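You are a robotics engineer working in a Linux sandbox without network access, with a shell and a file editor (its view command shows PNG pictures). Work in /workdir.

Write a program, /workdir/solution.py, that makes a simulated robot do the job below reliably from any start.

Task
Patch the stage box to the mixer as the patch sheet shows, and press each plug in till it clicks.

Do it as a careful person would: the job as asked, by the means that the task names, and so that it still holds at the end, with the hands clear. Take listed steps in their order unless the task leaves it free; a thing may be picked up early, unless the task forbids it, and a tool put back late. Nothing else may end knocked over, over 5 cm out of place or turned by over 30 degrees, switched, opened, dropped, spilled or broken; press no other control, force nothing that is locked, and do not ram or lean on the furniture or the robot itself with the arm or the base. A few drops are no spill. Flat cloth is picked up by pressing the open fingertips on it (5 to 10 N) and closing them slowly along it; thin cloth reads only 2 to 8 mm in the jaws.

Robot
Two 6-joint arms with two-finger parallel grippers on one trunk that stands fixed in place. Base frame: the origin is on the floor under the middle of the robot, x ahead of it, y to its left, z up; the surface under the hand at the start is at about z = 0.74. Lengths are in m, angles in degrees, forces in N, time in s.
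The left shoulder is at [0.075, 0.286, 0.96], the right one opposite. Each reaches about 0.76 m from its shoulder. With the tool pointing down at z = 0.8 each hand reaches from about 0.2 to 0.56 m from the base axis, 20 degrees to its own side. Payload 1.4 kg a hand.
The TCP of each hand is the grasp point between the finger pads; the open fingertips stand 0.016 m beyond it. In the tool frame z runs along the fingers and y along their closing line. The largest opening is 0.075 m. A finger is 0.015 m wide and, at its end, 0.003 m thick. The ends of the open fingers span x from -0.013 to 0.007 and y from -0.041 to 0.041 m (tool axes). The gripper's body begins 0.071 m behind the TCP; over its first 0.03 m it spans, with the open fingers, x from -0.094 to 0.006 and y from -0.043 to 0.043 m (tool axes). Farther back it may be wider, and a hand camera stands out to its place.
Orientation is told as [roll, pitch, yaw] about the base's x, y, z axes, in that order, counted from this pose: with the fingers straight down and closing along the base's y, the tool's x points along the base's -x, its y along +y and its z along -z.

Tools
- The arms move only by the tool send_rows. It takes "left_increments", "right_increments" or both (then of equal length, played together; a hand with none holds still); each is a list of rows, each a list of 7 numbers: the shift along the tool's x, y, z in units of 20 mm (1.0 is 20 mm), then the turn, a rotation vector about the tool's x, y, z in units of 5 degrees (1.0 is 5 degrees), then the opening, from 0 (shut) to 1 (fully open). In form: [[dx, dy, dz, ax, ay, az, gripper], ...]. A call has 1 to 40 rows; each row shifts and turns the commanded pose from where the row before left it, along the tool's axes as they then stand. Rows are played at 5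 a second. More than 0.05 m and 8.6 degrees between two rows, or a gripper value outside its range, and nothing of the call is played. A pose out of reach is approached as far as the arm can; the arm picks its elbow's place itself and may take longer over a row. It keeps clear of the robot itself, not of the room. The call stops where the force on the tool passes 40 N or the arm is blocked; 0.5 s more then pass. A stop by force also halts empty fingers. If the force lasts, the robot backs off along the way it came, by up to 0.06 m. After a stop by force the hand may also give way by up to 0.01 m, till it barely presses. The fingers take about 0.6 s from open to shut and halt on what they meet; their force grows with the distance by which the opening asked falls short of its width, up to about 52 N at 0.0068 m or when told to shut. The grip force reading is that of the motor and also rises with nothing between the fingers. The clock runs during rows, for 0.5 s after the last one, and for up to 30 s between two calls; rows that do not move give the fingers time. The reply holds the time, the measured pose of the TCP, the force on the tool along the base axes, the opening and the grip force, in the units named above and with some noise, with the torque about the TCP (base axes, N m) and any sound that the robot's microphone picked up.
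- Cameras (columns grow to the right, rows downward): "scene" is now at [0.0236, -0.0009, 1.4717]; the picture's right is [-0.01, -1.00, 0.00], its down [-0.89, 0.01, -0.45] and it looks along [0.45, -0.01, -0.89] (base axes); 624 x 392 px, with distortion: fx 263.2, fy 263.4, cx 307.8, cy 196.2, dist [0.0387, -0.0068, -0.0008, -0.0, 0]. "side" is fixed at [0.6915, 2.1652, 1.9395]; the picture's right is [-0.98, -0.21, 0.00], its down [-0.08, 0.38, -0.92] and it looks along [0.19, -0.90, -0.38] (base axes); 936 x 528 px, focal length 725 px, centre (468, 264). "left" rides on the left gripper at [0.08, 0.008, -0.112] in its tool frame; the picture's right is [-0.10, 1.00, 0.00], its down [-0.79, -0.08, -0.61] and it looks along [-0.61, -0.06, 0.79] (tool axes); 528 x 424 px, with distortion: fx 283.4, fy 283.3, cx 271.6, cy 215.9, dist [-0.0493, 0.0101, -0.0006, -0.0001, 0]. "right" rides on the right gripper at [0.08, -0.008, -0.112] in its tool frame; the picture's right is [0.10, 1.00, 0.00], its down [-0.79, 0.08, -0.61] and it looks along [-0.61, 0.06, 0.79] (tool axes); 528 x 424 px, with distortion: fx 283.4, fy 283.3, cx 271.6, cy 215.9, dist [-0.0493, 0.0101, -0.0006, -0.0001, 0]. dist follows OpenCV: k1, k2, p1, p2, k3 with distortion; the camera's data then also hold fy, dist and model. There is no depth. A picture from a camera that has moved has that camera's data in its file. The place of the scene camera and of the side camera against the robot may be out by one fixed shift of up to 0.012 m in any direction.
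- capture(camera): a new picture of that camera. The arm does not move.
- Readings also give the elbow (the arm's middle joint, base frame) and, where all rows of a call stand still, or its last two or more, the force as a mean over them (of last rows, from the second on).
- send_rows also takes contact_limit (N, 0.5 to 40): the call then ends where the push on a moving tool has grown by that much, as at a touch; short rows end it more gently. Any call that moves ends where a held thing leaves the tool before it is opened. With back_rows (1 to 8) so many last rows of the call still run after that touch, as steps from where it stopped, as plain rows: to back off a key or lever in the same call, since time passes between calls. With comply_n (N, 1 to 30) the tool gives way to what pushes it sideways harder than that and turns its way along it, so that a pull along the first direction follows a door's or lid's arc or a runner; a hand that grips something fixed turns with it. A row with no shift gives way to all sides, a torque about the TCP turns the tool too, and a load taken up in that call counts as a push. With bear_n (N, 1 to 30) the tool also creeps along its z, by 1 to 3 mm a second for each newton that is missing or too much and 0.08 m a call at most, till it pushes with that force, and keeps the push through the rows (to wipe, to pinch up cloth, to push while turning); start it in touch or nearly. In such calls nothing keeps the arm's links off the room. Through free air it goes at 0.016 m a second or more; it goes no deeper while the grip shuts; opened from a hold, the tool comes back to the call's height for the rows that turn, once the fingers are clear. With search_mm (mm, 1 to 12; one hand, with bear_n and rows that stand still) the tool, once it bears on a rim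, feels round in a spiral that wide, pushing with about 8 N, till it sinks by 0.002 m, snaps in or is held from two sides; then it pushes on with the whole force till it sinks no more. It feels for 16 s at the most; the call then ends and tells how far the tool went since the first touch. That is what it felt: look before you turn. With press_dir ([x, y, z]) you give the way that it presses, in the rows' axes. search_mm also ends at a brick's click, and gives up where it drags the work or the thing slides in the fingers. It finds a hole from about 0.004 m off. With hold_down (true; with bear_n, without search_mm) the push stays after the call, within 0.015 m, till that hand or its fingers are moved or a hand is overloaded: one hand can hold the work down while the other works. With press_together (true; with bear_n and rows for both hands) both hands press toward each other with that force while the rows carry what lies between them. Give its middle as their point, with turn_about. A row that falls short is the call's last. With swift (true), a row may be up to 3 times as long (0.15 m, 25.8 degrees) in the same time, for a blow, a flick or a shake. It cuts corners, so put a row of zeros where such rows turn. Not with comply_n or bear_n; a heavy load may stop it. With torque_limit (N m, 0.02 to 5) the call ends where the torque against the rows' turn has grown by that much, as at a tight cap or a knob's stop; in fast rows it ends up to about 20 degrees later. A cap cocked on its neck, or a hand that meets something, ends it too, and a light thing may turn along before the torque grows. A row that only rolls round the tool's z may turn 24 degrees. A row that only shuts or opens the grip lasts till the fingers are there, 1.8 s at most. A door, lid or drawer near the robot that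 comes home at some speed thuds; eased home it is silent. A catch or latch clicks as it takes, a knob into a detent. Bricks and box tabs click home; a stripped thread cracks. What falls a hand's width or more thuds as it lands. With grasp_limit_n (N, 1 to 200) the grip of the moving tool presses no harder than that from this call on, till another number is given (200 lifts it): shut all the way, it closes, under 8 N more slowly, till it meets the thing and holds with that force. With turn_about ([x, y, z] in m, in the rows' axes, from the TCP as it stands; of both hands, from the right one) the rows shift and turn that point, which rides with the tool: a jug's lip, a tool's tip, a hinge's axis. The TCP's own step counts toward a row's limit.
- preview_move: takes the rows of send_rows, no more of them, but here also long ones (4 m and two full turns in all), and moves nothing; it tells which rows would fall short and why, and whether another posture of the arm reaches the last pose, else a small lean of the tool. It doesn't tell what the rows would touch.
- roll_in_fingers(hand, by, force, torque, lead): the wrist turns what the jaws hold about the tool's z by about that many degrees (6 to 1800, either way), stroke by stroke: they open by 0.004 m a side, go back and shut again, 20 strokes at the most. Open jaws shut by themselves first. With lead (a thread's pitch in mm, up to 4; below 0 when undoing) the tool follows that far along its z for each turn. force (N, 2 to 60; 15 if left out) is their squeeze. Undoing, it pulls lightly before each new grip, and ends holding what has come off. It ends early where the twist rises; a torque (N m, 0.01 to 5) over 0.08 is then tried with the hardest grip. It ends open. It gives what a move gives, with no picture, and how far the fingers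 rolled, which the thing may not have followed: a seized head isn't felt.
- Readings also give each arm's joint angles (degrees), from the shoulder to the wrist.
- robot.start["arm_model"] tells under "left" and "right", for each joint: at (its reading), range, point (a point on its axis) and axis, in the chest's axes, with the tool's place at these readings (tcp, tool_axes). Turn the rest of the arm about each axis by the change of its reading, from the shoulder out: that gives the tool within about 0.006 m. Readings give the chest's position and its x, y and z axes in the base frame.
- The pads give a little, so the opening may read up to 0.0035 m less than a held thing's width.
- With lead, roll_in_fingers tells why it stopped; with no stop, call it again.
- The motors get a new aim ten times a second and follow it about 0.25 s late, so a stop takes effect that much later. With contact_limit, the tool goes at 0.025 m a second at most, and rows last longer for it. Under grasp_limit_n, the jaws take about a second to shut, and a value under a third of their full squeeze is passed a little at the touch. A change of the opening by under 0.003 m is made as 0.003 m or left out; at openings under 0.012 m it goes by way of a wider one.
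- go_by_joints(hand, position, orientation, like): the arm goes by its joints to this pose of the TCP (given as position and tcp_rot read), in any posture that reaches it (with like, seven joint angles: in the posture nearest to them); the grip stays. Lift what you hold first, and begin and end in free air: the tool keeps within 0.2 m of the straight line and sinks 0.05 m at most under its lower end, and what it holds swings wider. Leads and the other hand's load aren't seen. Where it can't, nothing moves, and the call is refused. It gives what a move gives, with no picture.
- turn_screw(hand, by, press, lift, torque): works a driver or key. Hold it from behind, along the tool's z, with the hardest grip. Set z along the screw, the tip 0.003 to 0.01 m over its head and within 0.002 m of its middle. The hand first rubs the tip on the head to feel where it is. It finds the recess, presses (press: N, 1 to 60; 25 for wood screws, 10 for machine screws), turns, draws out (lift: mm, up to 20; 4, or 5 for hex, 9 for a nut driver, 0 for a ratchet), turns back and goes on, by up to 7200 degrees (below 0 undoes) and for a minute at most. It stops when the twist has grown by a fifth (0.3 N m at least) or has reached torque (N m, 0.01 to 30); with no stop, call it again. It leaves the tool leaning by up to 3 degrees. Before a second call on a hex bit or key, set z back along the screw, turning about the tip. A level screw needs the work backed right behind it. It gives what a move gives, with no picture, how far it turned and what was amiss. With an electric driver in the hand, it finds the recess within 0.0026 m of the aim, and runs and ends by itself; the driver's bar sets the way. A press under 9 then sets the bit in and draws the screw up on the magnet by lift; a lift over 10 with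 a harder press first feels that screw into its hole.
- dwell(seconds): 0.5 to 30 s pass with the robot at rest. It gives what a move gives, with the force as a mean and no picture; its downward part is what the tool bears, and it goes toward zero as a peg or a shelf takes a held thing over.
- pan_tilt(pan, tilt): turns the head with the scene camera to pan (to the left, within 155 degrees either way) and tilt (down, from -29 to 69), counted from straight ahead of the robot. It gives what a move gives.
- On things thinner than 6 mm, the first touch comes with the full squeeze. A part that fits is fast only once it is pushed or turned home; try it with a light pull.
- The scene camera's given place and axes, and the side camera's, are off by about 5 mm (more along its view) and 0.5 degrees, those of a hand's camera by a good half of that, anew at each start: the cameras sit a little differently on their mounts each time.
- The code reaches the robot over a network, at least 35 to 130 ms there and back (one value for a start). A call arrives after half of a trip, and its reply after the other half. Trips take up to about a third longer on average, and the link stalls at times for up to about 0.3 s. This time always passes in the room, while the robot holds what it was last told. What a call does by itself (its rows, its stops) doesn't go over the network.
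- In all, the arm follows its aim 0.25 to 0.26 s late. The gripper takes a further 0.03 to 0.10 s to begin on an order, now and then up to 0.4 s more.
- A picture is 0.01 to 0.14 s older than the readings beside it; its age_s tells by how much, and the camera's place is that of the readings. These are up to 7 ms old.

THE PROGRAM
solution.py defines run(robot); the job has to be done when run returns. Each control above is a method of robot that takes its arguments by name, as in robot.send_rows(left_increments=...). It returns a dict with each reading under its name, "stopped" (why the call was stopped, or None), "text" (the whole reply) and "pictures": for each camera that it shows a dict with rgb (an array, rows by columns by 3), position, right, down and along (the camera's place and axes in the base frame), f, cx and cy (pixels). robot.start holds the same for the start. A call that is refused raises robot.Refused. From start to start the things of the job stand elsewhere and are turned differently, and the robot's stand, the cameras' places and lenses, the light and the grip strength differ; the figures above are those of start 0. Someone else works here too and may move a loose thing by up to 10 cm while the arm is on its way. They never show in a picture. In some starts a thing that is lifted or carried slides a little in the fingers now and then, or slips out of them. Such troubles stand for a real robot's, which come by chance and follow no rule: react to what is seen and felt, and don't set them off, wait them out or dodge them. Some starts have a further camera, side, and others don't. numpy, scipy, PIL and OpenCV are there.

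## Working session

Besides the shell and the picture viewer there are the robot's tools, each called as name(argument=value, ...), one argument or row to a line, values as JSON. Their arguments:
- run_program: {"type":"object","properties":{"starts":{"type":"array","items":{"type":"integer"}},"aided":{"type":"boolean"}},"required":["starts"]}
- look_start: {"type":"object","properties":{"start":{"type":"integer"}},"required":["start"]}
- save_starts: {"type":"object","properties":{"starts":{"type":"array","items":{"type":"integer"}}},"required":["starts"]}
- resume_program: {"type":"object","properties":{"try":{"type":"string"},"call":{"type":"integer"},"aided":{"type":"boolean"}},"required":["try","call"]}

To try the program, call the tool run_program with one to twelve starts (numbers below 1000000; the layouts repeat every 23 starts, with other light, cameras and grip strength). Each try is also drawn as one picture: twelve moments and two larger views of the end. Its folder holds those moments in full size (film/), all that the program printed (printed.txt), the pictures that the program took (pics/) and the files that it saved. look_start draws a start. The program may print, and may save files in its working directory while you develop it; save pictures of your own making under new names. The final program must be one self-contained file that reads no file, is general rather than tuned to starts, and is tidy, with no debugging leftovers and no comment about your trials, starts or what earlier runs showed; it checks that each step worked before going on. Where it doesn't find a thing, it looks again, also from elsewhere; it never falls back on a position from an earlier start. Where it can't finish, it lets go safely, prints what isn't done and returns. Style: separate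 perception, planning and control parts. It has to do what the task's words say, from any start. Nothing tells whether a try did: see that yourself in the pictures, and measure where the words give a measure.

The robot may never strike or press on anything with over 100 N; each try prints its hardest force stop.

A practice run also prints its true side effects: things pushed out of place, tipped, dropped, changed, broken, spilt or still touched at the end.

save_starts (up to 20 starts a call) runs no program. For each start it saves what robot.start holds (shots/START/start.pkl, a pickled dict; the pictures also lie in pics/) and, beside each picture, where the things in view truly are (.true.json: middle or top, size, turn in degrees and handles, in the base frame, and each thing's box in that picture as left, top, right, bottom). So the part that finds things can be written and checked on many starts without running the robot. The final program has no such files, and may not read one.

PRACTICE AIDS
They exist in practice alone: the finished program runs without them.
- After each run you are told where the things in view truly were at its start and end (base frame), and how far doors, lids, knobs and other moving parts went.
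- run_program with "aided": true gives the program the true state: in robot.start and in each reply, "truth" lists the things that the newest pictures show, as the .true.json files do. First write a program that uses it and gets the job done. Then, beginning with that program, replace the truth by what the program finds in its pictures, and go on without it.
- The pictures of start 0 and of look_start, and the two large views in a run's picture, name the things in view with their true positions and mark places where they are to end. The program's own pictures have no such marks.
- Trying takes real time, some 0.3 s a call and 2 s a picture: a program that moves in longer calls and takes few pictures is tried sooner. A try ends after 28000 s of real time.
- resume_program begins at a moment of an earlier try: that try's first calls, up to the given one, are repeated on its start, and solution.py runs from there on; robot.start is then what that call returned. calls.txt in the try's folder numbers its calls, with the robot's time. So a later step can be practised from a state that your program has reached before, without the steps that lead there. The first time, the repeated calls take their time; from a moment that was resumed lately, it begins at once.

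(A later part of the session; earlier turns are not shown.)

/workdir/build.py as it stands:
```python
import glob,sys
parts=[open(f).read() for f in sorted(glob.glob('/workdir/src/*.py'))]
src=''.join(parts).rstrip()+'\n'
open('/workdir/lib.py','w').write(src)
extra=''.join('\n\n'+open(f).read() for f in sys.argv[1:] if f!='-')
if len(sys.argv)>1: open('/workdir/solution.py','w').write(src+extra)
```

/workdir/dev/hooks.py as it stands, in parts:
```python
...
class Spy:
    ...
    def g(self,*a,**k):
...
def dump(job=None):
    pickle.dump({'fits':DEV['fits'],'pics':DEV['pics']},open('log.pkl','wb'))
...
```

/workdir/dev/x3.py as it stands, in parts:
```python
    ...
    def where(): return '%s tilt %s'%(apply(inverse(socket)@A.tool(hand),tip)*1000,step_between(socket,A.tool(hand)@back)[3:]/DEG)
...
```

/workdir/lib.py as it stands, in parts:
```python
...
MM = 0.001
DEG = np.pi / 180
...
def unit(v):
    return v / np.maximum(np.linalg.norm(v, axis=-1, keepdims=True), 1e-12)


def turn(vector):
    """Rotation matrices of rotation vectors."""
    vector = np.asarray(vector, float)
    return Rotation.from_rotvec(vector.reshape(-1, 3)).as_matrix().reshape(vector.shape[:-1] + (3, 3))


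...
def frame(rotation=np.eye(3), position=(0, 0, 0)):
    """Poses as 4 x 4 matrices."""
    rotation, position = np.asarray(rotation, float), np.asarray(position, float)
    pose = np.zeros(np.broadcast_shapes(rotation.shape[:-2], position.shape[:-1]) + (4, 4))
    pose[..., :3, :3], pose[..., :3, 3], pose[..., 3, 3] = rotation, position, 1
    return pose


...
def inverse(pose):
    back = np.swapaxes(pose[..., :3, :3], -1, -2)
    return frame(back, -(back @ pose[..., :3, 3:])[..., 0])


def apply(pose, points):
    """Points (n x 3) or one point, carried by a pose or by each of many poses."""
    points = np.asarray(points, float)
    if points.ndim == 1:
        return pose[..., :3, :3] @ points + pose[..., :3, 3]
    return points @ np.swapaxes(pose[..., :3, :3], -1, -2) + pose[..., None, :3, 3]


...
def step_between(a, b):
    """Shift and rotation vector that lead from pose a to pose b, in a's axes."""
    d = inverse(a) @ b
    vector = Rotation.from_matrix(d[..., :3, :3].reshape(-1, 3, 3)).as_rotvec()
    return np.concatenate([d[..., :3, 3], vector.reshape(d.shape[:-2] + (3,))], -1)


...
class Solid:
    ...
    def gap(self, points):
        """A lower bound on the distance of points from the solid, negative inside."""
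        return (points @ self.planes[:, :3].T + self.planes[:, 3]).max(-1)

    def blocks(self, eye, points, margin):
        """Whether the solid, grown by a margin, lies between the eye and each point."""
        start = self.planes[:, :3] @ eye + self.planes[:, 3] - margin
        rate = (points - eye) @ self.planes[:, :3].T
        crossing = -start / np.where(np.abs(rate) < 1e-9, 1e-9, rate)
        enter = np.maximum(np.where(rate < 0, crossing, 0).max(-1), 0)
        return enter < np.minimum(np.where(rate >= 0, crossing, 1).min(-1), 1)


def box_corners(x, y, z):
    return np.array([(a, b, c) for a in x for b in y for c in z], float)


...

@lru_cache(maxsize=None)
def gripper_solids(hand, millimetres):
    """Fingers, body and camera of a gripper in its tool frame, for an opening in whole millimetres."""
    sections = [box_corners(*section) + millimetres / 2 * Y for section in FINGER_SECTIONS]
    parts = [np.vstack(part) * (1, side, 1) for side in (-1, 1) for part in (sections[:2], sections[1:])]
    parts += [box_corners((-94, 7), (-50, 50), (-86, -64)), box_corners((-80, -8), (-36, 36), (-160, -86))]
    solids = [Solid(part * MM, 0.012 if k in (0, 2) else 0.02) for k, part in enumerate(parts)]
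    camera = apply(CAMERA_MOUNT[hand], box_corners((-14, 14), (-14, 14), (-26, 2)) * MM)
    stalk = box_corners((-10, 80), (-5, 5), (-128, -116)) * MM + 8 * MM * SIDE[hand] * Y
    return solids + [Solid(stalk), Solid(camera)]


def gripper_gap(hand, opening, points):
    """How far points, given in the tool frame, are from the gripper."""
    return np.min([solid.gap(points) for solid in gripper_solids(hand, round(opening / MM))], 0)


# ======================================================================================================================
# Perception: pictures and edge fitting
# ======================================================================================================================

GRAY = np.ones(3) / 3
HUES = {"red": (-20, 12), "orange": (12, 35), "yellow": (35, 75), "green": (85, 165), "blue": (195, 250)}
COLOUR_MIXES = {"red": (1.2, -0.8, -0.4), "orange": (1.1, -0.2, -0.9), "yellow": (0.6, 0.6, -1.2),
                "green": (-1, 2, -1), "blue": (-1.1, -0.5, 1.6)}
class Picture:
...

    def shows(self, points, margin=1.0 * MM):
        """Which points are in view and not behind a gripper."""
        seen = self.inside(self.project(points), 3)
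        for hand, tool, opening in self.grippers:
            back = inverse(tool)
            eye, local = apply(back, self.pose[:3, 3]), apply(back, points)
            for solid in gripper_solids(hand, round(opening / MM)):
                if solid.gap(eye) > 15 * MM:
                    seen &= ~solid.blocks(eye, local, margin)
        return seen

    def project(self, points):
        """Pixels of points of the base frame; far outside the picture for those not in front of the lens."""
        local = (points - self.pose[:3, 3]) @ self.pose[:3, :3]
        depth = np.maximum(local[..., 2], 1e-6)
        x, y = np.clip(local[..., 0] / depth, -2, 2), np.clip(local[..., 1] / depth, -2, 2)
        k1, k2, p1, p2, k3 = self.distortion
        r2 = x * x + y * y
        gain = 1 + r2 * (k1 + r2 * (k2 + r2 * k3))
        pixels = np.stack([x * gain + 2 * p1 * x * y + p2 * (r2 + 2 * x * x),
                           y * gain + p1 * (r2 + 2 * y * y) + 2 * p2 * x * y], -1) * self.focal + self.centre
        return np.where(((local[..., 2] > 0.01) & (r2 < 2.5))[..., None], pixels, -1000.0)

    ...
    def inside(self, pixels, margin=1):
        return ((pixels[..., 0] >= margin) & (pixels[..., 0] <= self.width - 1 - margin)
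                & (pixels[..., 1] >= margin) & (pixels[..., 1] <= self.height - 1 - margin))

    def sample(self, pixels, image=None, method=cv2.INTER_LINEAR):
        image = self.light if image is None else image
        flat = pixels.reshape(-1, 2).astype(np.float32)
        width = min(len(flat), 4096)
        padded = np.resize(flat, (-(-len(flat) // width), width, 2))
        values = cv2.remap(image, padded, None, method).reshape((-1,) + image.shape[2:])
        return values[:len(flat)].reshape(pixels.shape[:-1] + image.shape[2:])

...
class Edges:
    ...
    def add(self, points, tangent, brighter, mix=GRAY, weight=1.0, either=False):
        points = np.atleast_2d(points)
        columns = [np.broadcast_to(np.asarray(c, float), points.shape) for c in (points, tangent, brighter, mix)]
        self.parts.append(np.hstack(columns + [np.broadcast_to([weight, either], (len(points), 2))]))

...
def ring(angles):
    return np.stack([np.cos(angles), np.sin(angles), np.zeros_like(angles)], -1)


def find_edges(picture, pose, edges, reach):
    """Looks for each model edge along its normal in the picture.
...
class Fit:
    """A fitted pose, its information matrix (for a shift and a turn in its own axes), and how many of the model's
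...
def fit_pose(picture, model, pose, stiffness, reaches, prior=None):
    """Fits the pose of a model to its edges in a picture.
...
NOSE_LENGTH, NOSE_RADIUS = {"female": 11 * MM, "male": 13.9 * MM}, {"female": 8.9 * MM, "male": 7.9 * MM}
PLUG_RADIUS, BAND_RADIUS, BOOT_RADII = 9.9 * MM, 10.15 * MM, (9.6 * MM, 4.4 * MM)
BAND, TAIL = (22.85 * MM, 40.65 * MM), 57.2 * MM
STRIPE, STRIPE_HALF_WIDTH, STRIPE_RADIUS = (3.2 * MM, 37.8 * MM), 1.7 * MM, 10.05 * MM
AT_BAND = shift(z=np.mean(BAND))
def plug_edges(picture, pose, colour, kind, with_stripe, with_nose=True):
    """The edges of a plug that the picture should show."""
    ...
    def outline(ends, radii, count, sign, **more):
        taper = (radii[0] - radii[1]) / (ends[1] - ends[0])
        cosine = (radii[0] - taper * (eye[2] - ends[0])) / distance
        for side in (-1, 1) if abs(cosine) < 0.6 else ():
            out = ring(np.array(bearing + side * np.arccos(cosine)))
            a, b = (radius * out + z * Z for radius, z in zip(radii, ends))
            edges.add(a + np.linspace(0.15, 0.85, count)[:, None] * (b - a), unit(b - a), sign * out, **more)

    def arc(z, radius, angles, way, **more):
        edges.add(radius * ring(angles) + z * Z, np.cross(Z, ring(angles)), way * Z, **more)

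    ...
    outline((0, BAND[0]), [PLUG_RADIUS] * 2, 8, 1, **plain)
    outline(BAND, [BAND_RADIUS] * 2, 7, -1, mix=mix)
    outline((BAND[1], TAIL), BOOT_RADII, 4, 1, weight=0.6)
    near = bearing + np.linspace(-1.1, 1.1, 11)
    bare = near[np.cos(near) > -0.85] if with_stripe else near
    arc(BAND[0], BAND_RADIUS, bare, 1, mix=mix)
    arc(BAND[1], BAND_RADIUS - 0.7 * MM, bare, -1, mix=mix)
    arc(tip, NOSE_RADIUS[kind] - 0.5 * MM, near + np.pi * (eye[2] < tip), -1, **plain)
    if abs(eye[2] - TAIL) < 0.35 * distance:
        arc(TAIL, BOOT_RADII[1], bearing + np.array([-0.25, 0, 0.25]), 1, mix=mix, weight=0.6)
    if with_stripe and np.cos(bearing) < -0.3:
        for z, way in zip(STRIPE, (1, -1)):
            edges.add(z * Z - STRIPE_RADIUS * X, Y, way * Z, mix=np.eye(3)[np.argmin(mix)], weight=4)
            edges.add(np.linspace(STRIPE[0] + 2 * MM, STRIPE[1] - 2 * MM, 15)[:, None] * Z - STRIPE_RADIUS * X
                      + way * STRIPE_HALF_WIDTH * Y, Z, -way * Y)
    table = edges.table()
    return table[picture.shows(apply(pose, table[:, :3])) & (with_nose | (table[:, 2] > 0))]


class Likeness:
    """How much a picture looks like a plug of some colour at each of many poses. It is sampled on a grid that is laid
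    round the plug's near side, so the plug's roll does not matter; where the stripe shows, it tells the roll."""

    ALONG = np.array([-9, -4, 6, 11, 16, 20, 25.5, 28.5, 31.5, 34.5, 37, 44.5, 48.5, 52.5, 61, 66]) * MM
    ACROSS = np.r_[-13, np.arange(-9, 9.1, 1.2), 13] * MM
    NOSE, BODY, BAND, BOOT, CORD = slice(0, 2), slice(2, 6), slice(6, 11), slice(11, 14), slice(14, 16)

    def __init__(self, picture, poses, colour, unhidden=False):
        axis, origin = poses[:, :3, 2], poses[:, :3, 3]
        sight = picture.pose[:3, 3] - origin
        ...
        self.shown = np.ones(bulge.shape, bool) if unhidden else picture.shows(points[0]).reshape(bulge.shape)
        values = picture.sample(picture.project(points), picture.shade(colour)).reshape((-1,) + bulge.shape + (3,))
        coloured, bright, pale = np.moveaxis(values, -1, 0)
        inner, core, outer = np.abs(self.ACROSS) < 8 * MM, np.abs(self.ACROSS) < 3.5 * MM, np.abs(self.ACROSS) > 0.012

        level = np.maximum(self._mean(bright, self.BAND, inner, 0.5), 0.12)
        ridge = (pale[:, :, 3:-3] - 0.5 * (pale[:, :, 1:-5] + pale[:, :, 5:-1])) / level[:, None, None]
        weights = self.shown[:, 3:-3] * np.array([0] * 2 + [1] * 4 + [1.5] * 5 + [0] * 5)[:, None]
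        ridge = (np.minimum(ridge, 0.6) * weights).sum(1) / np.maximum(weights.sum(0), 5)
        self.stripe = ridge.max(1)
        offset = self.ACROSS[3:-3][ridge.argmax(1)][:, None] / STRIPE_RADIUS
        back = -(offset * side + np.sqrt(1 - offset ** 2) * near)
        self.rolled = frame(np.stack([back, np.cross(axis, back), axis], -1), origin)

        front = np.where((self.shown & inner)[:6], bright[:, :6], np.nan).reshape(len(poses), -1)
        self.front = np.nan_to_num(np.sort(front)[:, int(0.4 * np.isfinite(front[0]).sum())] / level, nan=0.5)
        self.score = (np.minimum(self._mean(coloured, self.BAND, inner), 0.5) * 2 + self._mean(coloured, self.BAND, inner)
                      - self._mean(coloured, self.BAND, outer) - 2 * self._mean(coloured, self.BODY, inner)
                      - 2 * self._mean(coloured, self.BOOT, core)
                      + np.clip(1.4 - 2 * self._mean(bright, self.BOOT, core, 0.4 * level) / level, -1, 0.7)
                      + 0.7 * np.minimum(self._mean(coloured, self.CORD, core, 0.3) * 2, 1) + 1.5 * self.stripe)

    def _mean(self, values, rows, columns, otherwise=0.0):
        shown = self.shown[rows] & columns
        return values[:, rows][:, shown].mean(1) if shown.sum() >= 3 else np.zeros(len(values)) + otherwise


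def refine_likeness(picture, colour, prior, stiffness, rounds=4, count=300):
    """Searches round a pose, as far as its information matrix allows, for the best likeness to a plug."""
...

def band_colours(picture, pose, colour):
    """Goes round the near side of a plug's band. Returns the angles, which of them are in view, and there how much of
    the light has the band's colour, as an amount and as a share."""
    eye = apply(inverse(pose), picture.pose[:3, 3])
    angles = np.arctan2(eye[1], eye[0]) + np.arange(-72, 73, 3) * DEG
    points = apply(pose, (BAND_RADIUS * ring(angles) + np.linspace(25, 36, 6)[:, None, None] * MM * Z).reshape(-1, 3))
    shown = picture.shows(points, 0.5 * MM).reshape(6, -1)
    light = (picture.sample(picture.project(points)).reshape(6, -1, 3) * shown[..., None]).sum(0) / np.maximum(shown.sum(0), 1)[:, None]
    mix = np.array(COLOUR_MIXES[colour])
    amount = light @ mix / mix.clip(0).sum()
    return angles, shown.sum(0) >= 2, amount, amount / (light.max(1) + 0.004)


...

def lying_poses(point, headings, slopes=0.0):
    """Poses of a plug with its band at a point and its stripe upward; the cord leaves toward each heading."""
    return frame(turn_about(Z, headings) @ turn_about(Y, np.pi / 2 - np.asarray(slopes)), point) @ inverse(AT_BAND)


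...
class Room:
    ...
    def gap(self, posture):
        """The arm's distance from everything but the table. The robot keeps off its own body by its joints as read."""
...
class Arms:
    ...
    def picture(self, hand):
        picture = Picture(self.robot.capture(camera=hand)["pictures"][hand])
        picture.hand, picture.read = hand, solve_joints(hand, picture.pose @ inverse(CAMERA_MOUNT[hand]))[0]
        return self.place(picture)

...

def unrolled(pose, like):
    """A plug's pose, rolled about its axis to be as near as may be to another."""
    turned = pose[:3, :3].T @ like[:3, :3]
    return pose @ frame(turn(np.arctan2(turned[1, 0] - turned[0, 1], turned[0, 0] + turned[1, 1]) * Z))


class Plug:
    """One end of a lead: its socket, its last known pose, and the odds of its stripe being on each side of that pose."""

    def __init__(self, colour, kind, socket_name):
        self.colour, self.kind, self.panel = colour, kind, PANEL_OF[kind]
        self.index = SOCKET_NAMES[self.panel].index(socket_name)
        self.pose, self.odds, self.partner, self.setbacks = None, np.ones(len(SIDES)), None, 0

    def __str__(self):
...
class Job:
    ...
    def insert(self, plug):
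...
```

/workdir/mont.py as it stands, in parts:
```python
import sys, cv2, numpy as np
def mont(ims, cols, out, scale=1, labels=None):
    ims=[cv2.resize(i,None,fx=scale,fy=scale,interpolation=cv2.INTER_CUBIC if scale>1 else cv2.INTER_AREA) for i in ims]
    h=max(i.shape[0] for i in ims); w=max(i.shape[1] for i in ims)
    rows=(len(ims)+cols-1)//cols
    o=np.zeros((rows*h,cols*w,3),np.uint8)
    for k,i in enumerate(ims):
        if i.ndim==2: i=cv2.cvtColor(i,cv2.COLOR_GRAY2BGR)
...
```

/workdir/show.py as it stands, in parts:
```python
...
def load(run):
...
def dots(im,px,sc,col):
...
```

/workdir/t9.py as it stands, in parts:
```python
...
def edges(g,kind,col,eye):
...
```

View /workdir/v/a.png

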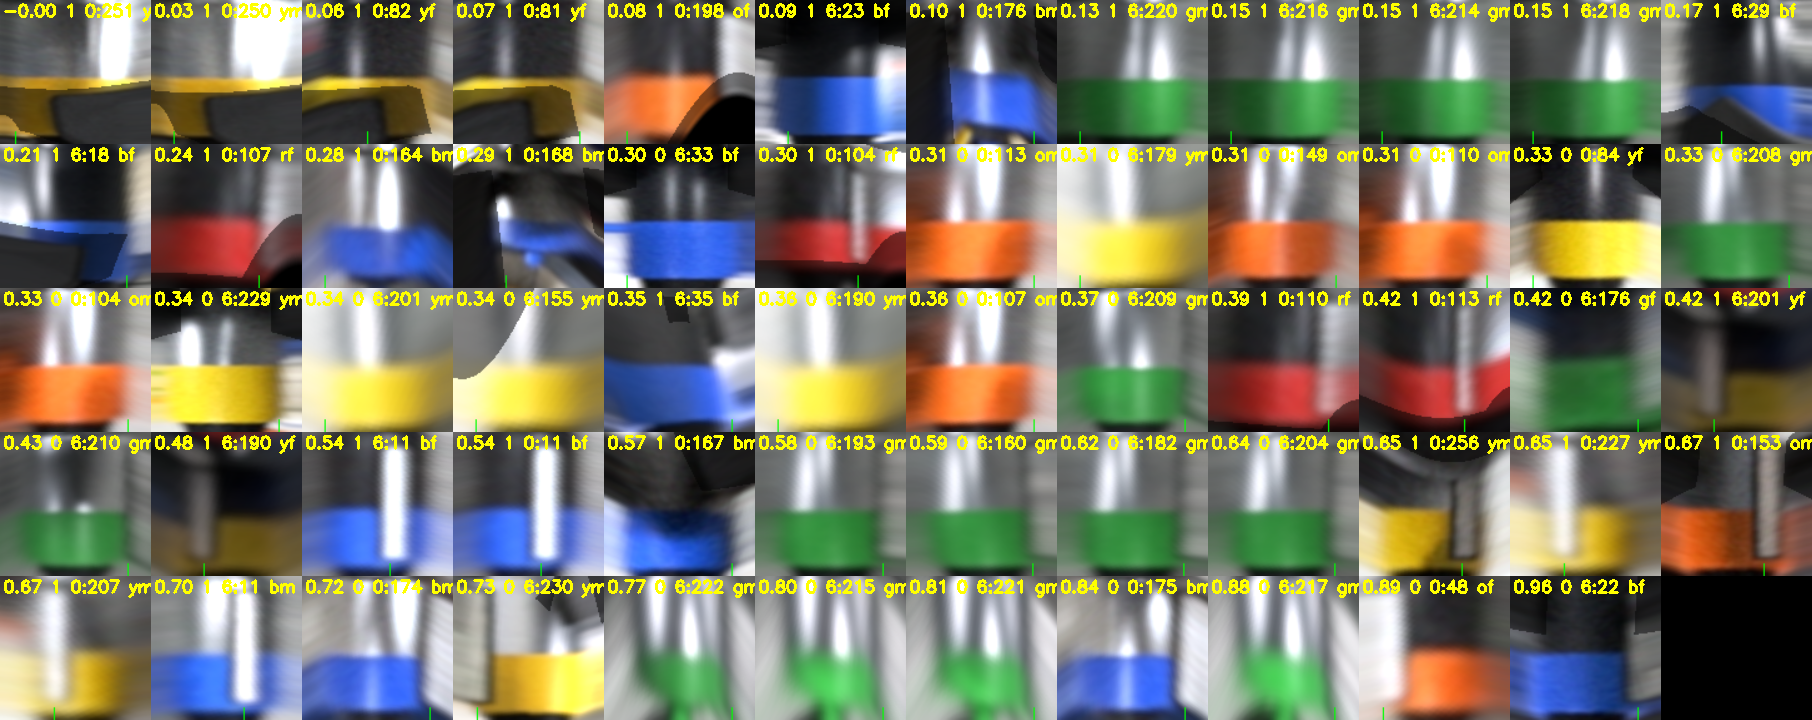

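```bash
cd /workdir && cp lib.py /tmp/lib_old.py && python3 - <<'E'
s=open('src/35_plugs.py').read()
s=s.replace('''        for side in (-1, 1) if abs(cosine) < 0.6 else ():
            out = ring(np.array(bearing + side * np.arccos(cosine)))
            a, b = (radius * out + z * Z for radius, z in zip(radii, ends))
            edges.add(a + np.linspace(0.15, 0.85, count)[:, None] * (b - a), unit(b - a), sign * out, **more)
''','''        for out in ring(bearing + np.arccos(cosine) * np.array([-1, 1])) if abs(cosine) < 0.6 else ():
            if not (with_stripe and out[0] < -0.85 and radii[1] >= PLUG_RADIUS):
                a, b = (radius * out + z * Z for radius, z in zip(radii, ends))
                edges.add(a + np.linspace(0.15, 0.85, count)[:, None] * (b - a), unit(b - a), sign * out, **more)
''')
s=s.replace('''    if abs(eye[2] - TAIL) < 0.35 * distance:
''','''    if silver and eye[2] < tip - 0.5 * distance:
        arc(tip, NOSE_RADIUS[kind] - 0.5 * MM, near, -1, **plain)
    if abs(eye[2] - TAIL) < 0.35 * distance:
''')
s=s.replace('''    if with_stripe and np.cos(bearing) < -0.3:
        for z, way in zip(STRIPE, (1, -1)):
            edges.add(z * Z - STRIPE_RADIUS * X, Y, way * Z, mix=np.eye(3)[np.argmin(mix)], weight=4)
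            edges.add(np.linspace(STRIPE[0] + 2 * MM, STRIPE[1] - 2 * MM, 15)[:, None] * Z - STRIPE_RADIUS * X
                      + way * STRIPE_HALF_WIDTH * Y, Z, -way * Y)
''','''    frontal = np.clip(-2.5 * np.cos(bearing) - 0.5, 0, 1)
    for z, way in zip(STRIPE, (1, -1)) if with_stripe and frontal else ():
        edges.add(z * Z - STRIPE_RADIUS * X, Y, way * Z, mix=np.eye(3)[np.argmin(mix)], weight=4 * frontal)
        edges.add(np.linspace(STRIPE[0] + 2 * MM, STRIPE[1] - 2 * MM, 15)[:, None] * Z - STRIPE_RADIUS * X
                  + way * STRIPE_HALF_WIDTH * Y, Z, -way * Y, weight=frontal)
''')
s=s.replace('''    round the plug's near side, so the plug's roll does not matter; where the stripe shows, it tells the roll."""''','''    round the plug's near side, so the plug's roll does not matter."""''')
s=s.replace('''        ridge = (np.minimum(ridge, 0.6) * weights).sum(1) / np.maximum(weights.sum(0), 5)
        self.stripe = ridge.max(1)
        offset = self.ACROSS[3:-3][ridge.argmax(1)][:, None] / STRIPE_RADIUS
        back = -(offset * side + np.sqrt(1 - offset ** 2) * near)
        self.rolled = frame(np.stack([back, np.cross(axis, back), axis], -1), origin)
''','''        stripe = ((np.minimum(ridge, 0.6) * weights).sum(1) / np.maximum(weights.sum(0), 5)).max(1)
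''')
s=s.replace('''        self.score = (np.minimum(self._mean(coloured, self.BAND, inner), 0.5) * 2 + self._mean(coloured, self.BAND, inner)
                      - self._mean''','''        self.band = self._mean(coloured, self.BAND, inner)
        self.score = (np.minimum(self.band, 0.5) * 2 + self.band - self._mean''').replace('''(coloured, self.BAND, outer) - 2 * self._mean(coloured, self.BODY, inner)
                      - 2 * self._mean(coloured, self.BOOT, core)''','''(coloured, self.BAND, outer)
                      - 2 * self._mean(coloured, self.BODY, inner) - 2 * self._mean(coloured, self.BOOT, core)''').replace('1.5 * self.stripe','1.5 * stripe')
a=s.index("def band_colours(");b=s.index("def lying_poses(")
s=s[:a]+'''def find_stripe(picture, pose, colour):
    """Goes round the near side of a plug's band for a gap in its colour; a glint, unlike the stripe, leaves the colour
    in the light. Returns the pose rolled to have its stripe there, and how clear the gap is, from 0 to 1."""
    eye = apply(inverse(pose), picture.pose[:3, 3])
    angles = np.arctan2(eye[1], eye[0]) + np.arange(-72, 73, 3) * DEG
    points = apply(pose, (BAND_RADIUS * ring(angles) + np.linspace(25, 36, 6)[:, None, None] * MM * Z).reshape(-1, 3))
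    shown = picture.shows(points, 0.5 * MM).reshape(6, -1, 1)
    light = (picture.sample(picture.project(points)).reshape(6, -1, 3) * shown).sum(0) / np.maximum(shown.sum(0), 1)
    mix, shown = np.array(COLOUR_MIXES[colour]), shown.sum((0, 2)) >= 2
    amount, apart = light @ mix / mix.clip(0).sum(), (angles - angles[:, None]) / DEG
    gap, *flanks = (shown & (np.abs(apart - middle) < width) for middle, width in ((0, 10), (-27, 8), (27, 8)))
    clearness = 1.0 * (gap.sum(1) >= 6)
    for values in (amount, amount / (light.max(1) + 0.004)):
        inside, *beside = (part @ values / np.maximum(part.sum(1), 1) for part in [gap] + flanks)
        beside = np.sort(np.where([flank.sum(1) >= 3 for flank in flanks], beside, np.max(beside, 0)), 0)
        clearness = np.minimum(clearness, 1 - np.clip(inside / np.maximum(beside.mean(0), 1e-4), 0, 1))
    clearness *= (beside[1] > 0.25) * np.clip(beside[0] / np.maximum(beside[1], 0.01) + 0.6, 0, 1)
    best = np.convolve(clearness, np.ones(3), "same").argmax()
    return pose @ frame(turn((angles[best] - np.pi) * Z)), clearness[best]


class PlugFit(Fit):
    """A plug's fit, with whether its stripe shows, its likeness score, and how bright its front is."""

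    def __init__(self, fit, likeness, with_stripe):
        self.__dict__.update(fit.__dict__, with_stripe=with_stripe)
        self.score, self.band, self.front = likeness.score[0], likeness.band[0], likeness.front[0]

    def kind(self):
        return "female" if self.front < 0.5 else "male"

    def good(self):
        """Whether the fit bears out a plug that was expected there."""
        return self.count > 15 and (self.share > 0.62 and self.score > 2.2 or self.share > 0.75 and self.band > 0.3
                                    or self.share > 0.83 and self.count > 35)

    def convincing(self):
        """Whether the fit shows a plug where none was expected."""
        return self.share > 0.72 and self.count > 36 and self.score > 2.8


def fit_plug(picture, colour, kind, prior, stiffness, with_nose=True, least_score=-np.inf):
    """Fits a plug near a pose with the given information matrix. Its kind may be None, for not known."""
    starts = refine_likeness(picture, colour, prior, stiffness)
    likeness = Likeness(picture, starts[:1], colour)
    if likeness.score[0] < least_score:
        return PlugFit(Fit(prior, np.zeros((6, 6)), 0.0, 0.0), likeness, False)
    kind = kind or ("female" if likeness.front[0] < 0.5 else "male")

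    def attempt(pose, with_stripe, reaches):
        roll = step_between(prior, pose)[5]
        anchor = prior @ frame(turn(roll * Z)) if roll ** 2 * stiffness[5, 5] > 4 else prior
        fit = fit_pose(picture, lambda at: plug_edges(picture, at, colour, kind, with_stripe, with_nose), pose,
                       stiffness, reaches, anchor)
        step = step_between(anchor, fit.pose)
        return fit.merit - 0.3 * step @ stiffness @ step, fit, with_stripe

    def attempts(poses, reaches):
        for pose in poses:
            rolled, clearness = find_stripe(picture, pose, colour)
            if clearness > 0.4:
                yield attempt(rolled, True, reaches)
            if clearness < 0.75:
                yield attempt(unrolled(pose, prior), False, reaches)

    def best(options):
        return max(options, key=lambda option: option[0])

    chosen = best(attempts([starts[0], starts[4], prior], (6, 4, 3, 2, 2)))
    if chosen[1].share < 0.9:
        sight = unit(apply(chosen[1].pose, AT_BAND[:3, 3]) - picture.pose[:3, 3])
        chosen = best([chosen, *attempts(frame(position=np.outer((-10, -5, 5, 10), sight * MM)) @ chosen[1].pose, (4, 3, 2, 2))])
    _, fit, with_stripe = chosen
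    rolled, clearness = find_stripe(picture, fit.pose, colour)
    if clearness < 0.3 if with_stripe else clearness > 0.55:
        _, fit, with_stripe = attempt(unrolled(fit.pose, prior) if with_stripe else rolled, not with_stripe, (3, 2, 2))
    return PlugFit(fit, Likeness(picture, fit.pose[None], colour), with_stripe)


def unrolled(pose, like):
    """A plug's pose, rolled about its axis to be as near as may be to another."""
    turned = pose[:3, :3].T @ like[:3, :3]
    return pose @ frame(turn(np.arctan2(turned[1, 0] - turned[0, 1], turned[0, 0] + turned[1, 1]) * Z))


'''+s[b:]
open('src/35_plugs.py','w').write(s)
s=open('src/80_job.py').read()
a=s.index("def unrolled(");b=s.index("class Plug:")
open('src/80_job.py','w').write(s[:a]+s[b:])

s=open('src/20_picture.py').read()
old=s[s.index("    def shows(self"):s.index("    def project(self")]
s=s.replace(old,'''    def shows(self, points, margin=1.0 * MM):
        """Which points are in view and not behind a gripper."""
        seen = self.inside(self.project(points), 3)
        for hand, tool, opening in self.grippers:
            back = inverse(tool)
            seen &= ~gripper_hides(hand, opening, apply(back, self.pose[:3, 3]), apply(back, points), margin)
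        return seen

''')
open('src/20_picture.py','w').write(s)
s=open('src/10_geometry.py').read()
a=s.index("    def blocks(");b=s.index("def box_corners")
s=s[:a].rstrip()+'\n\n\n'+s[b:]
open('src/10_geometry.py','w').write(s)
s=open('src/12_gripper.py').read()
s=s.rstrip()+'''


@lru_cache(maxsize=None)
def gripper_planes(hand, millimetres):
    """The planes of a gripper's solids in one array; those with fewer planes repeat some."""
    solids = gripper_solids(hand, millimetres)
    return np.array([np.resize(solid.planes, (max(len(solid.planes) for solid in solids), 4)) for solid in solids])


def gripper_hides(hand, opening, eye, points, margin):
    """Whether the gripper, grown by a margin, lies between the eye and each point; all in the tool frame."""
    planes = gripper_planes(hand, round(opening / MM))
    start = planes[..., :3] @ eye + planes[..., 3] - margin
    apart = start.max(1) > 14 * MM
    rate = planes[apart, :, :3] @ (points - eye).T
    crossing = -start[apart, :, None] / np.where(np.abs(rate) < 1e-9, 1e-9, rate)
    enter = np.maximum(np.where(rate < 0, crossing, 0).max(1), 0)
    return (enter < np.minimum(np.where(rate >= 0, crossing, 1).min(1), 1)).any(0)


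'''
open('src/12_gripper.py','w').write(s)
E
python3 build.py && cat > t31.py <<'E'
from show import *
import time,sys
sys.path.insert(0,'/tmp')
R=[];t0=time.time()
for run in sys.argv[1:]:
    L,pic,d=load(run)
    F=[f for f in L['fits'] if f[0]=='plug' and len(f)>8 and f[8] is not None]
    F=list({(f[1],f[3],f[4]):f for f in F[::-1]}.values())[::-1]
    for f in F:
        p=pic(f[1]);p.pose=f[2]
        sock=any(g[0]=='panel' and g[1]==f[1] for g in L['fits'])
        if sock and f[1]%3: continue
        r=fit_plug(p,f[3],f[4],f[7],f[8],not sock)
        dd=step_between(f[5],r.pose)*np.r_[[1000]*3,[1/DEG]*3]
        if not r.with_stripe: dd[:]=step_between(f[5],unrolled(r.pose,f[5]))*np.r_[[1000]*3,[1/DEG]*3]
        R.append((run,f,r,dd,sock))
        if not r.good() or r.share<.72 or r.with_stripe!=f[6] or np.abs(dd).max()>3 or (sock and np.abs(dd).max()>.7): print(run[-1],f[1],f[3],f[4],'sock'*sock,'share %.2f n%.0f sc%.1f band%.2f st%d was%d'%(r.share,r.count,r.score,r.band,r.with_stripe,f[6]),dd.round(1),'' if r.good() else 'BAD')
print(len(R),time.time()-t0,np.percentile([r[2].share for r in R],[5,25,50]))
pickle.dump(R,open('/tmp/R.pkl','wb'))
E
python3 t31.py 017_start0 017_start6
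```

```text
Traceback (most recent call last):
  File "<stdin>", line 145, in <module>
ValueError: substring not found
Traceback (most recent call last):
  File "/workdir/t31.py", line 13, in <module>
    r=fit_plug(p,f[3],f[4],f[7],f[8],not sock)
  File "/workdir/lib.py", line 726, in fit_plug
    starts = refine_likeness(picture, colour, prior, stiffness)
  File "/workdir/lib.py", line 677, in refine_likeness
    score = Likeness(picture, poses, colour).score - 0.02 * (draws ** 2).sum(1)
            ~~~~~~~~^^^^^^^^^^^^^^^^^^^^^^^^
  File "/workdir/lib.py", line 644, in __init__
    self.shown = np.ones(bulge.shape, bool) if unhidden else picture.shows(points[0]).reshape(bulge.shape)
                                                             ~~~~~~~~~~~~~^^^^^^^^^^^
  File "/workdir/lib.py", line 271, in shows
    seen &= ~gripper_hides(hand, opening, apply(back, self.pose[:3, 3]), apply(back, points), margin)
             ^^^^^^^^^^^^^
NameError: name 'gripper_hides' is not defined. Did you mean: 'gripper_solids'?
```

```bash
cd /workdir && grep -n "def blocks\|def box_corners\|class Solid" src/* && python3 - <<'E'
s=open('src/12_gripper.py').read()
a=s.index("    def blocks(");b=s.index("def box_corners")
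s=s[:a].rstrip()+'\n\n\n'+s[b:]
s=s.rstrip()+'''


@lru_cache(maxsize=None)
def gripper_planes(hand, millimetres):
    """The planes of a gripper's solids in one array; those with fewer planes repeat some."""
    solids = gripper_solids(hand, millimetres)
    return np.array([np.resize(solid.planes, (max(len(solid.planes) for solid in solids), 4)) for solid in solids])


def gripper_hides(hand, opening, eye, points, margin):
    """Whether the gripper, grown by a margin, lies between the eye and each point; all in the tool frame."""
    planes = gripper_planes(hand, round(opening / MM))
    start = planes[..., :3] @ eye + planes[..., 3] - margin
    apart = start.max(1) > 14 * MM
    rate = planes[apart, :, :3] @ (points - eye).T
    crossing = -start[apart, :, None] / np.where(np.abs(rate) < 1e-9, 1e-9, rate)
    enter = np.maximum(np.where(rate < 0, crossing, 0).max(1), 0)
    return (enter < np.minimum(np.where(rate >= 0, crossing, 1).min(1), 1)).any(0)


'''
open('src/12_gripper.py','w').write(s)
E
python3 build.py; python3 t31.py 017_start0 017_start6
```

```text
src/12_gripper.py:1:class Solid:
src/12_gripper.py:18:    def blocks(self, eye, points, margin):
src/12_gripper.py:27:def box_corners(x, y, z):
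0 81 yellow female  share 0.81 n44 sc3.3 band0.68 st0 was1 [-7.5 -4.  -4.1 -1.2  2.4 -0. ] 
0 82 yellow female  share 0.88 n42 sc3.3 band0.55 st0 was1 [-1.6 -0.8 -0.7  0.1  0.1 -0. ] 
0 152 orange male  share 0.89 n26 sc3.6 band0.62 st0 was1 [-0.4  0.3 -0.4  0.2  0.2 -0. ] 
0 164 blue male  share 0.88 n48 sc2.7 band0.98 st0 was1 [-0.2 -0.2  1.8  0.   2.3  0. ] 
0 166 blue male  share 0.83 n25 sc0.9 band0.91 st0 was1 [-0.2 -0.2 -0.4 -0.2 -0.2 -0. ] 
0 167 blue male  share 0.81 n36 sc3.5 band1.00 st0 was1 [ 0.6  0.6  0.3 -0.1 -1.  -0. ] 
0 168 blue male  share 0.78 n24 sc0.5 band0.88 st0 was1 [-1.1 -0.6 -0.3 -3.6  6.2 -0. ] 
0 169 blue male  share 0.75 n33 sc3.4 band1.00 st0 was1 [ 2.7  4.1  2.6 -0.3 -4.7 -0. ] 
0 172 blue male  share 0.80 n66 sc3.0 band0.67 st1 was1 [ 1.6  0.4 -2.  -0.6 -3.2 56.6] 
0 174 blue male  share 0.82 n50 sc2.7 band0.95 st1 was0 [-2.6  5.2 -4.7  1.7  1.2 -3.9] 
0 175 blue male  share 0.82 n53 sc2.4 band0.93 st1 was0 [-2.   3.2 -4.4 -0.2  0.7 -5.7] 
0 176 blue male  share 0.72 n31 sc3.7 band0.91 st1 was1 [-3.3 -0.6 -2.5  3.   3.2 67. ] 
0 177 blue male  share 0.71 n30 sc3.1 band0.72 st1 was1 [-2.1  0.7 -1.7  1.3  1.8 37.1] 
0 180 blue male  share 0.74 n28 sc3.0 band1.00 st0 was1 [-0.3  0.7  0.7 -0.3 -0.8 -0. ] 
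0 250 yellow male  share 0.90 n29 sc3.7 band1.00 st0 was1 [-1.   0.4  0.2  0.   0.3  0. ] 
0 251 yellow male  share 0.87 n28 sc3.7 band1.00 st0 was1 [ 0.6 -0.  -0.  -0.3 -0.6  0. ] 
0 254 yellow male  share 0.41 n32 sc3.4 band0.84 st1 was1 [-6.3  3.  -0.4  2.2  7.2 27.8] BAD
6 18 blue female  share 0.86 n41 sc3.9 band1.00 st0 was1 [-0.2 -0.6  0.1 -0.5 -0.   0. ] 
6 22 blue female  share 0.80 n45 sc3.4 band0.93 st1 was0 [ 0.8 -0.2 -0.5  0.4  0.8 75.3] 
6 23 blue female  share 0.94 n50 sc3.5 band1.00 st0 was1 [ 0.2  0.1  0.   0.1 -0.2 -0. ] 
6 28 blue female  share 0.81 n39 sc2.8 band0.59 st0 was0 [-1.7  4.9  1.4  1.4  0.5 -0. ] 
6 29 blue female  share 0.66 n35 sc2.7 band0.45 st0 was1 [-5.   2.5  1.5  0.4  2.  -0. ] 
6 35 blue female  share 0.68 n42 sc3.4 band1.00 st0 was1 [ 2.6 -0.6  1.1 -3.2 -5.6  0. ] 
6 88 orange female  share 0.93 n59 sc2.9 band0.56 st1 was1 [ 1.   0.4  0.8  0.1  0.1 50.8] 
6 138 orange male  share 0.87 n36 sc3.5 band1.00 st0 was1 [-3.1  1.9 -1.3  2.   3.6  0. ] 
6 212 green male  share 0.71 n23 sc3.1 band0.84 st0 was1 [ 0.4 -0.3  0.1 -0.5 -0.5 -0. ] 
6 215 green male  share 0.89 n47 sc0.4 band0.82 st1 was0 [-2.6 -0.3 -4.6  1.9  1.4 67.4] 
6 217 green male  share 0.65 n38 sc0.8 band0.66 st1 was0 [ -1.3  -0.3 -10.   -1.1  -3.3  64.2] BAD
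6 219 green male  share 0.82 n42 sc1.5 band0.87 st1 was1 [ 1.1 -1.3  4.1  1.4  0.4  6.6] 
6 221 green male  share 0.83 n47 sc0.5 band0.79 st1 was0 [-2.6  0.1 -5.9  0.8  0.6 49.5] 
6 222 green male  share 0.80 n46 sc0.5 band0.75 st1 was0 [-2.   0.2 -3.2  2.5  1.  55.6] 
6 228 yellow male  share 0.72 n36 sc2.1 band1.00 st0 was0 [ 0.1 -0.  -0.  -0.   0.  -0. ] BAD
6 230 yellow male  share 0.95 n55 sc3.6 band0.93 st1 was0 [  0.6   0.   -0.4  -0.5   0.3 -58.7] 
6 240 yellow male sock share 0.86 n51 sc3.5 band0.67 st1 was1 [ 0.5 -0.2 -0.4  0.2  0.9 -0.6] 
223 28.335023641586304 [0.75123836 0.86087887 0.89473684]
```

```bash
cd /workdir && cat > t32.py <<'E'
from show import *
import sys
R=pickle.load(open('/tmp/R.pkl','rb'));ims=[];labs=[];LL={}
for a in sys.argv[1:]:
    k,n=a.split(':')
    run,f,r,dd,sock=[x for x in R if x[0].endswith(k) and x[1][1]==int(n)][0]
    if run not in LL: LL[run]=load(run)
    p=LL[run][1](f[1]);p.pose=f[2];sc=4
    im=cv2.resize(np.ascontiguousarray(p.rgb[...,::-1]),None,fx=sc,fy=sc,interpolation=cv2.INTER_CUBIC)
    e=plug_edges(p,r.pose,f[3],f[4],r.with_stripe,not sock)
    nrm,fd,w=find_edges(p,r.pose,e,2);ok=(w>.2*e[:,12])&(np.abs(fd)<1)
    px=p.project(apply(r.pose,e[:,:3]));dots(im,px[ok],sc,(0,255,0));dots(im,px[~ok],sc,(255,0,255))
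    c=p.project(apply(r.pose,22*MM*Z));x,y=(np.clip(c,(55,75),(470,340))*sc).astype(int)
    ims.append(im[y-75*sc:y+75*sc,x-55*sc:x+55*sc]);labs.append(a)
mont(ims,4,'v/a.png',1,labs)
E
python3 t32.py 0:254 0:174 0:176 0:172 6:215 6:217 6:228 6:35
```

```text
(no output)
```

View /workdir/v/a.png

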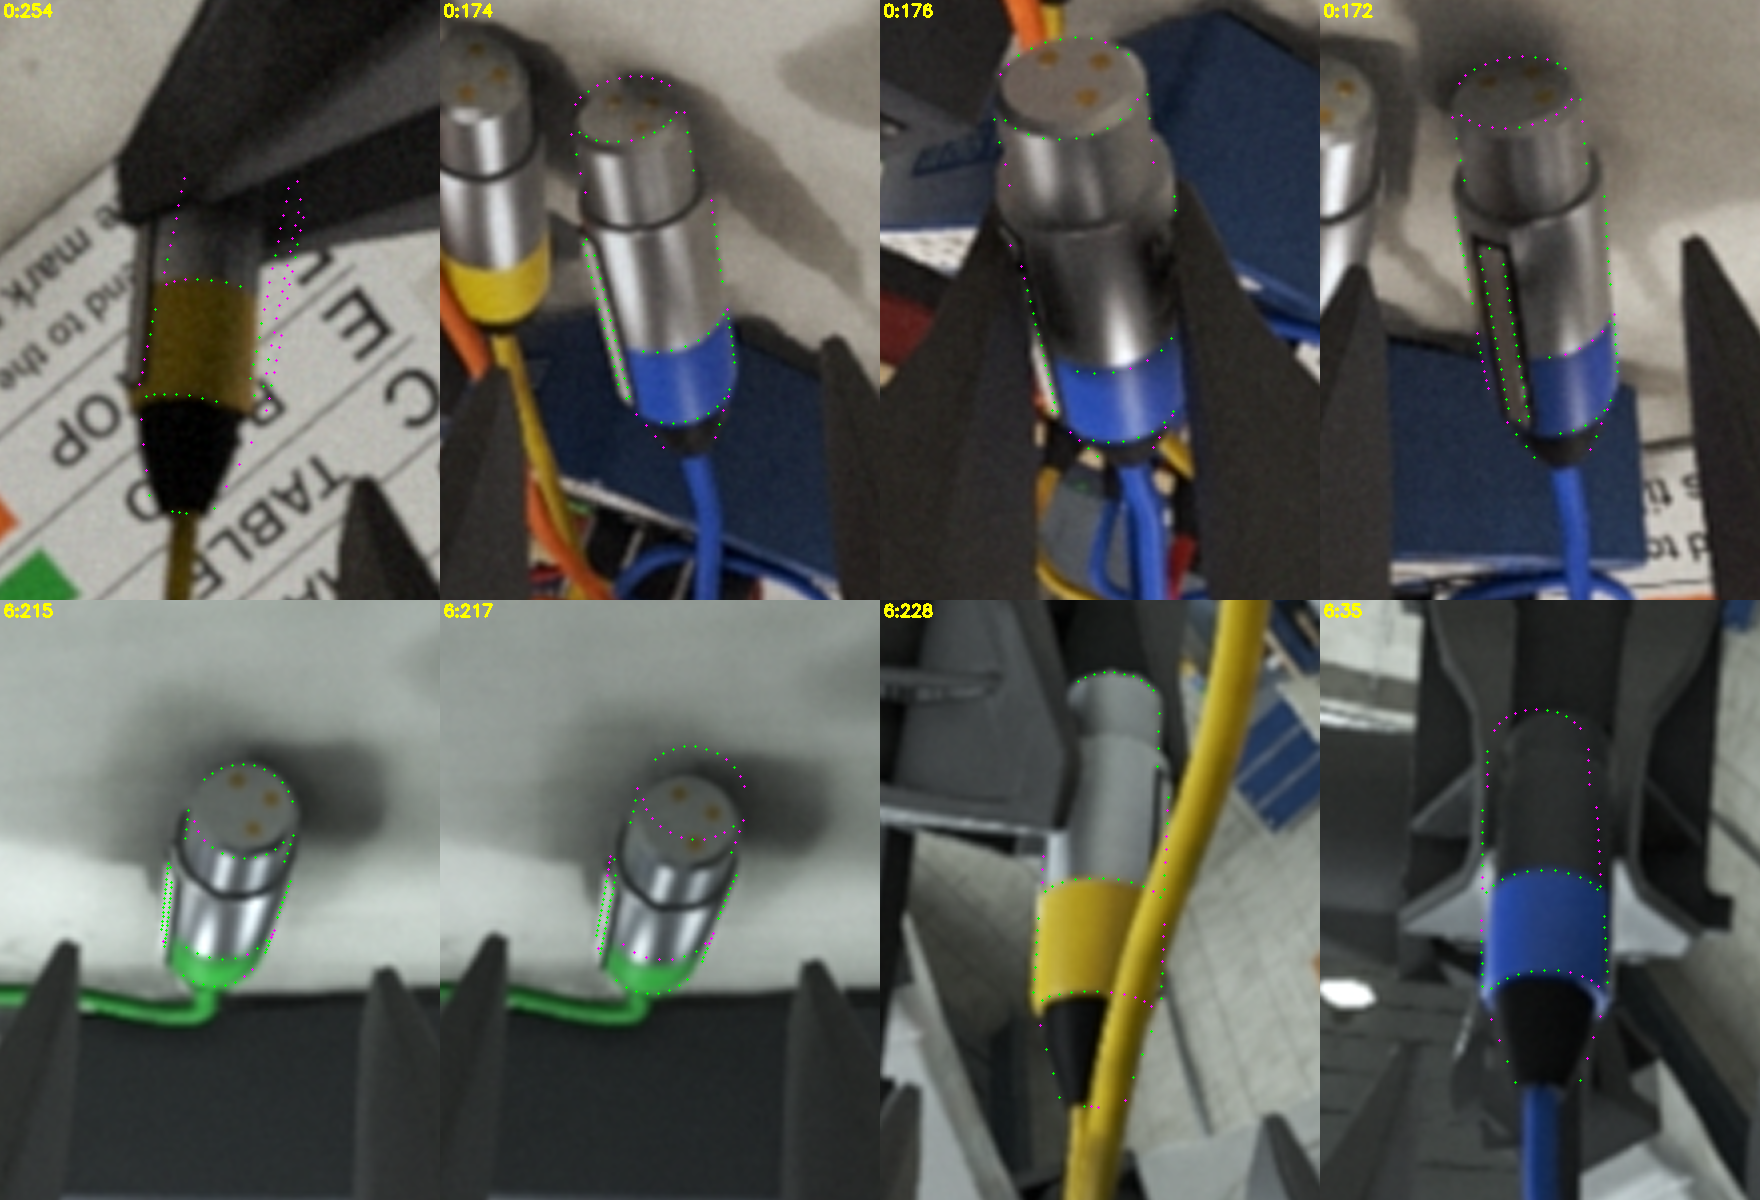

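```bash
cd /workdir && cat > t33.py <<'E'
from show import *
import sys
R=pickle.load(open('/tmp/R.pkl','rb'));ims=[];labs=[];LL={}
def side_view(p,pose):
    eye=apply(inverse(pose),p.pose[:3,3]);b=np.arctan2(eye[1],eye[0])
    u=np.arange(-16,16,.08)*MM;z=np.arange(-16,60,.08)*MM
    pts=u[None,:,None]*ring(np.array(b+np.pi/2))+z[:,None,None]*Z
    im=p.sample(p.project(apply(pose,pts.reshape(-1,3))),p.tones,cv2.INTER_CUBIC).reshape(pts.shape)
    im=(np.clip(im,0,1)**.8*255).astype(np.uint8)[...,::-1].copy()
    for x in (-12,-10,0,10,12):
        for y in range(0,len(z),50): cv2.line(im,(int((x+16)/.08),y),(int((x+16)/.08),y+8),(0,255,0) if abs(x)<11 else (255,0,255),1)
    return im,(b/DEG)%360-180
for a in sys.argv[1:]:
    k,n=a.split(':')
    run,f,r,dd,sock=[x for x in R if x[0].endswith(k) and x[1][1]==int(n)][0]
    if run not in LL: LL[run]=load(run)
    p=LL[run][1](f[1]);p.pose=f[2]
    im,b=side_view(p,r.pose if a!='0:254' else f[5]);ims.append(im);labs.append(a+' %.0f'%b)
mont(ims,5,'v/a.png',1,labs)
E
python3 t33.py 6:230 6:22 0:181 6:229 0:256
```

```text
(no output)
```

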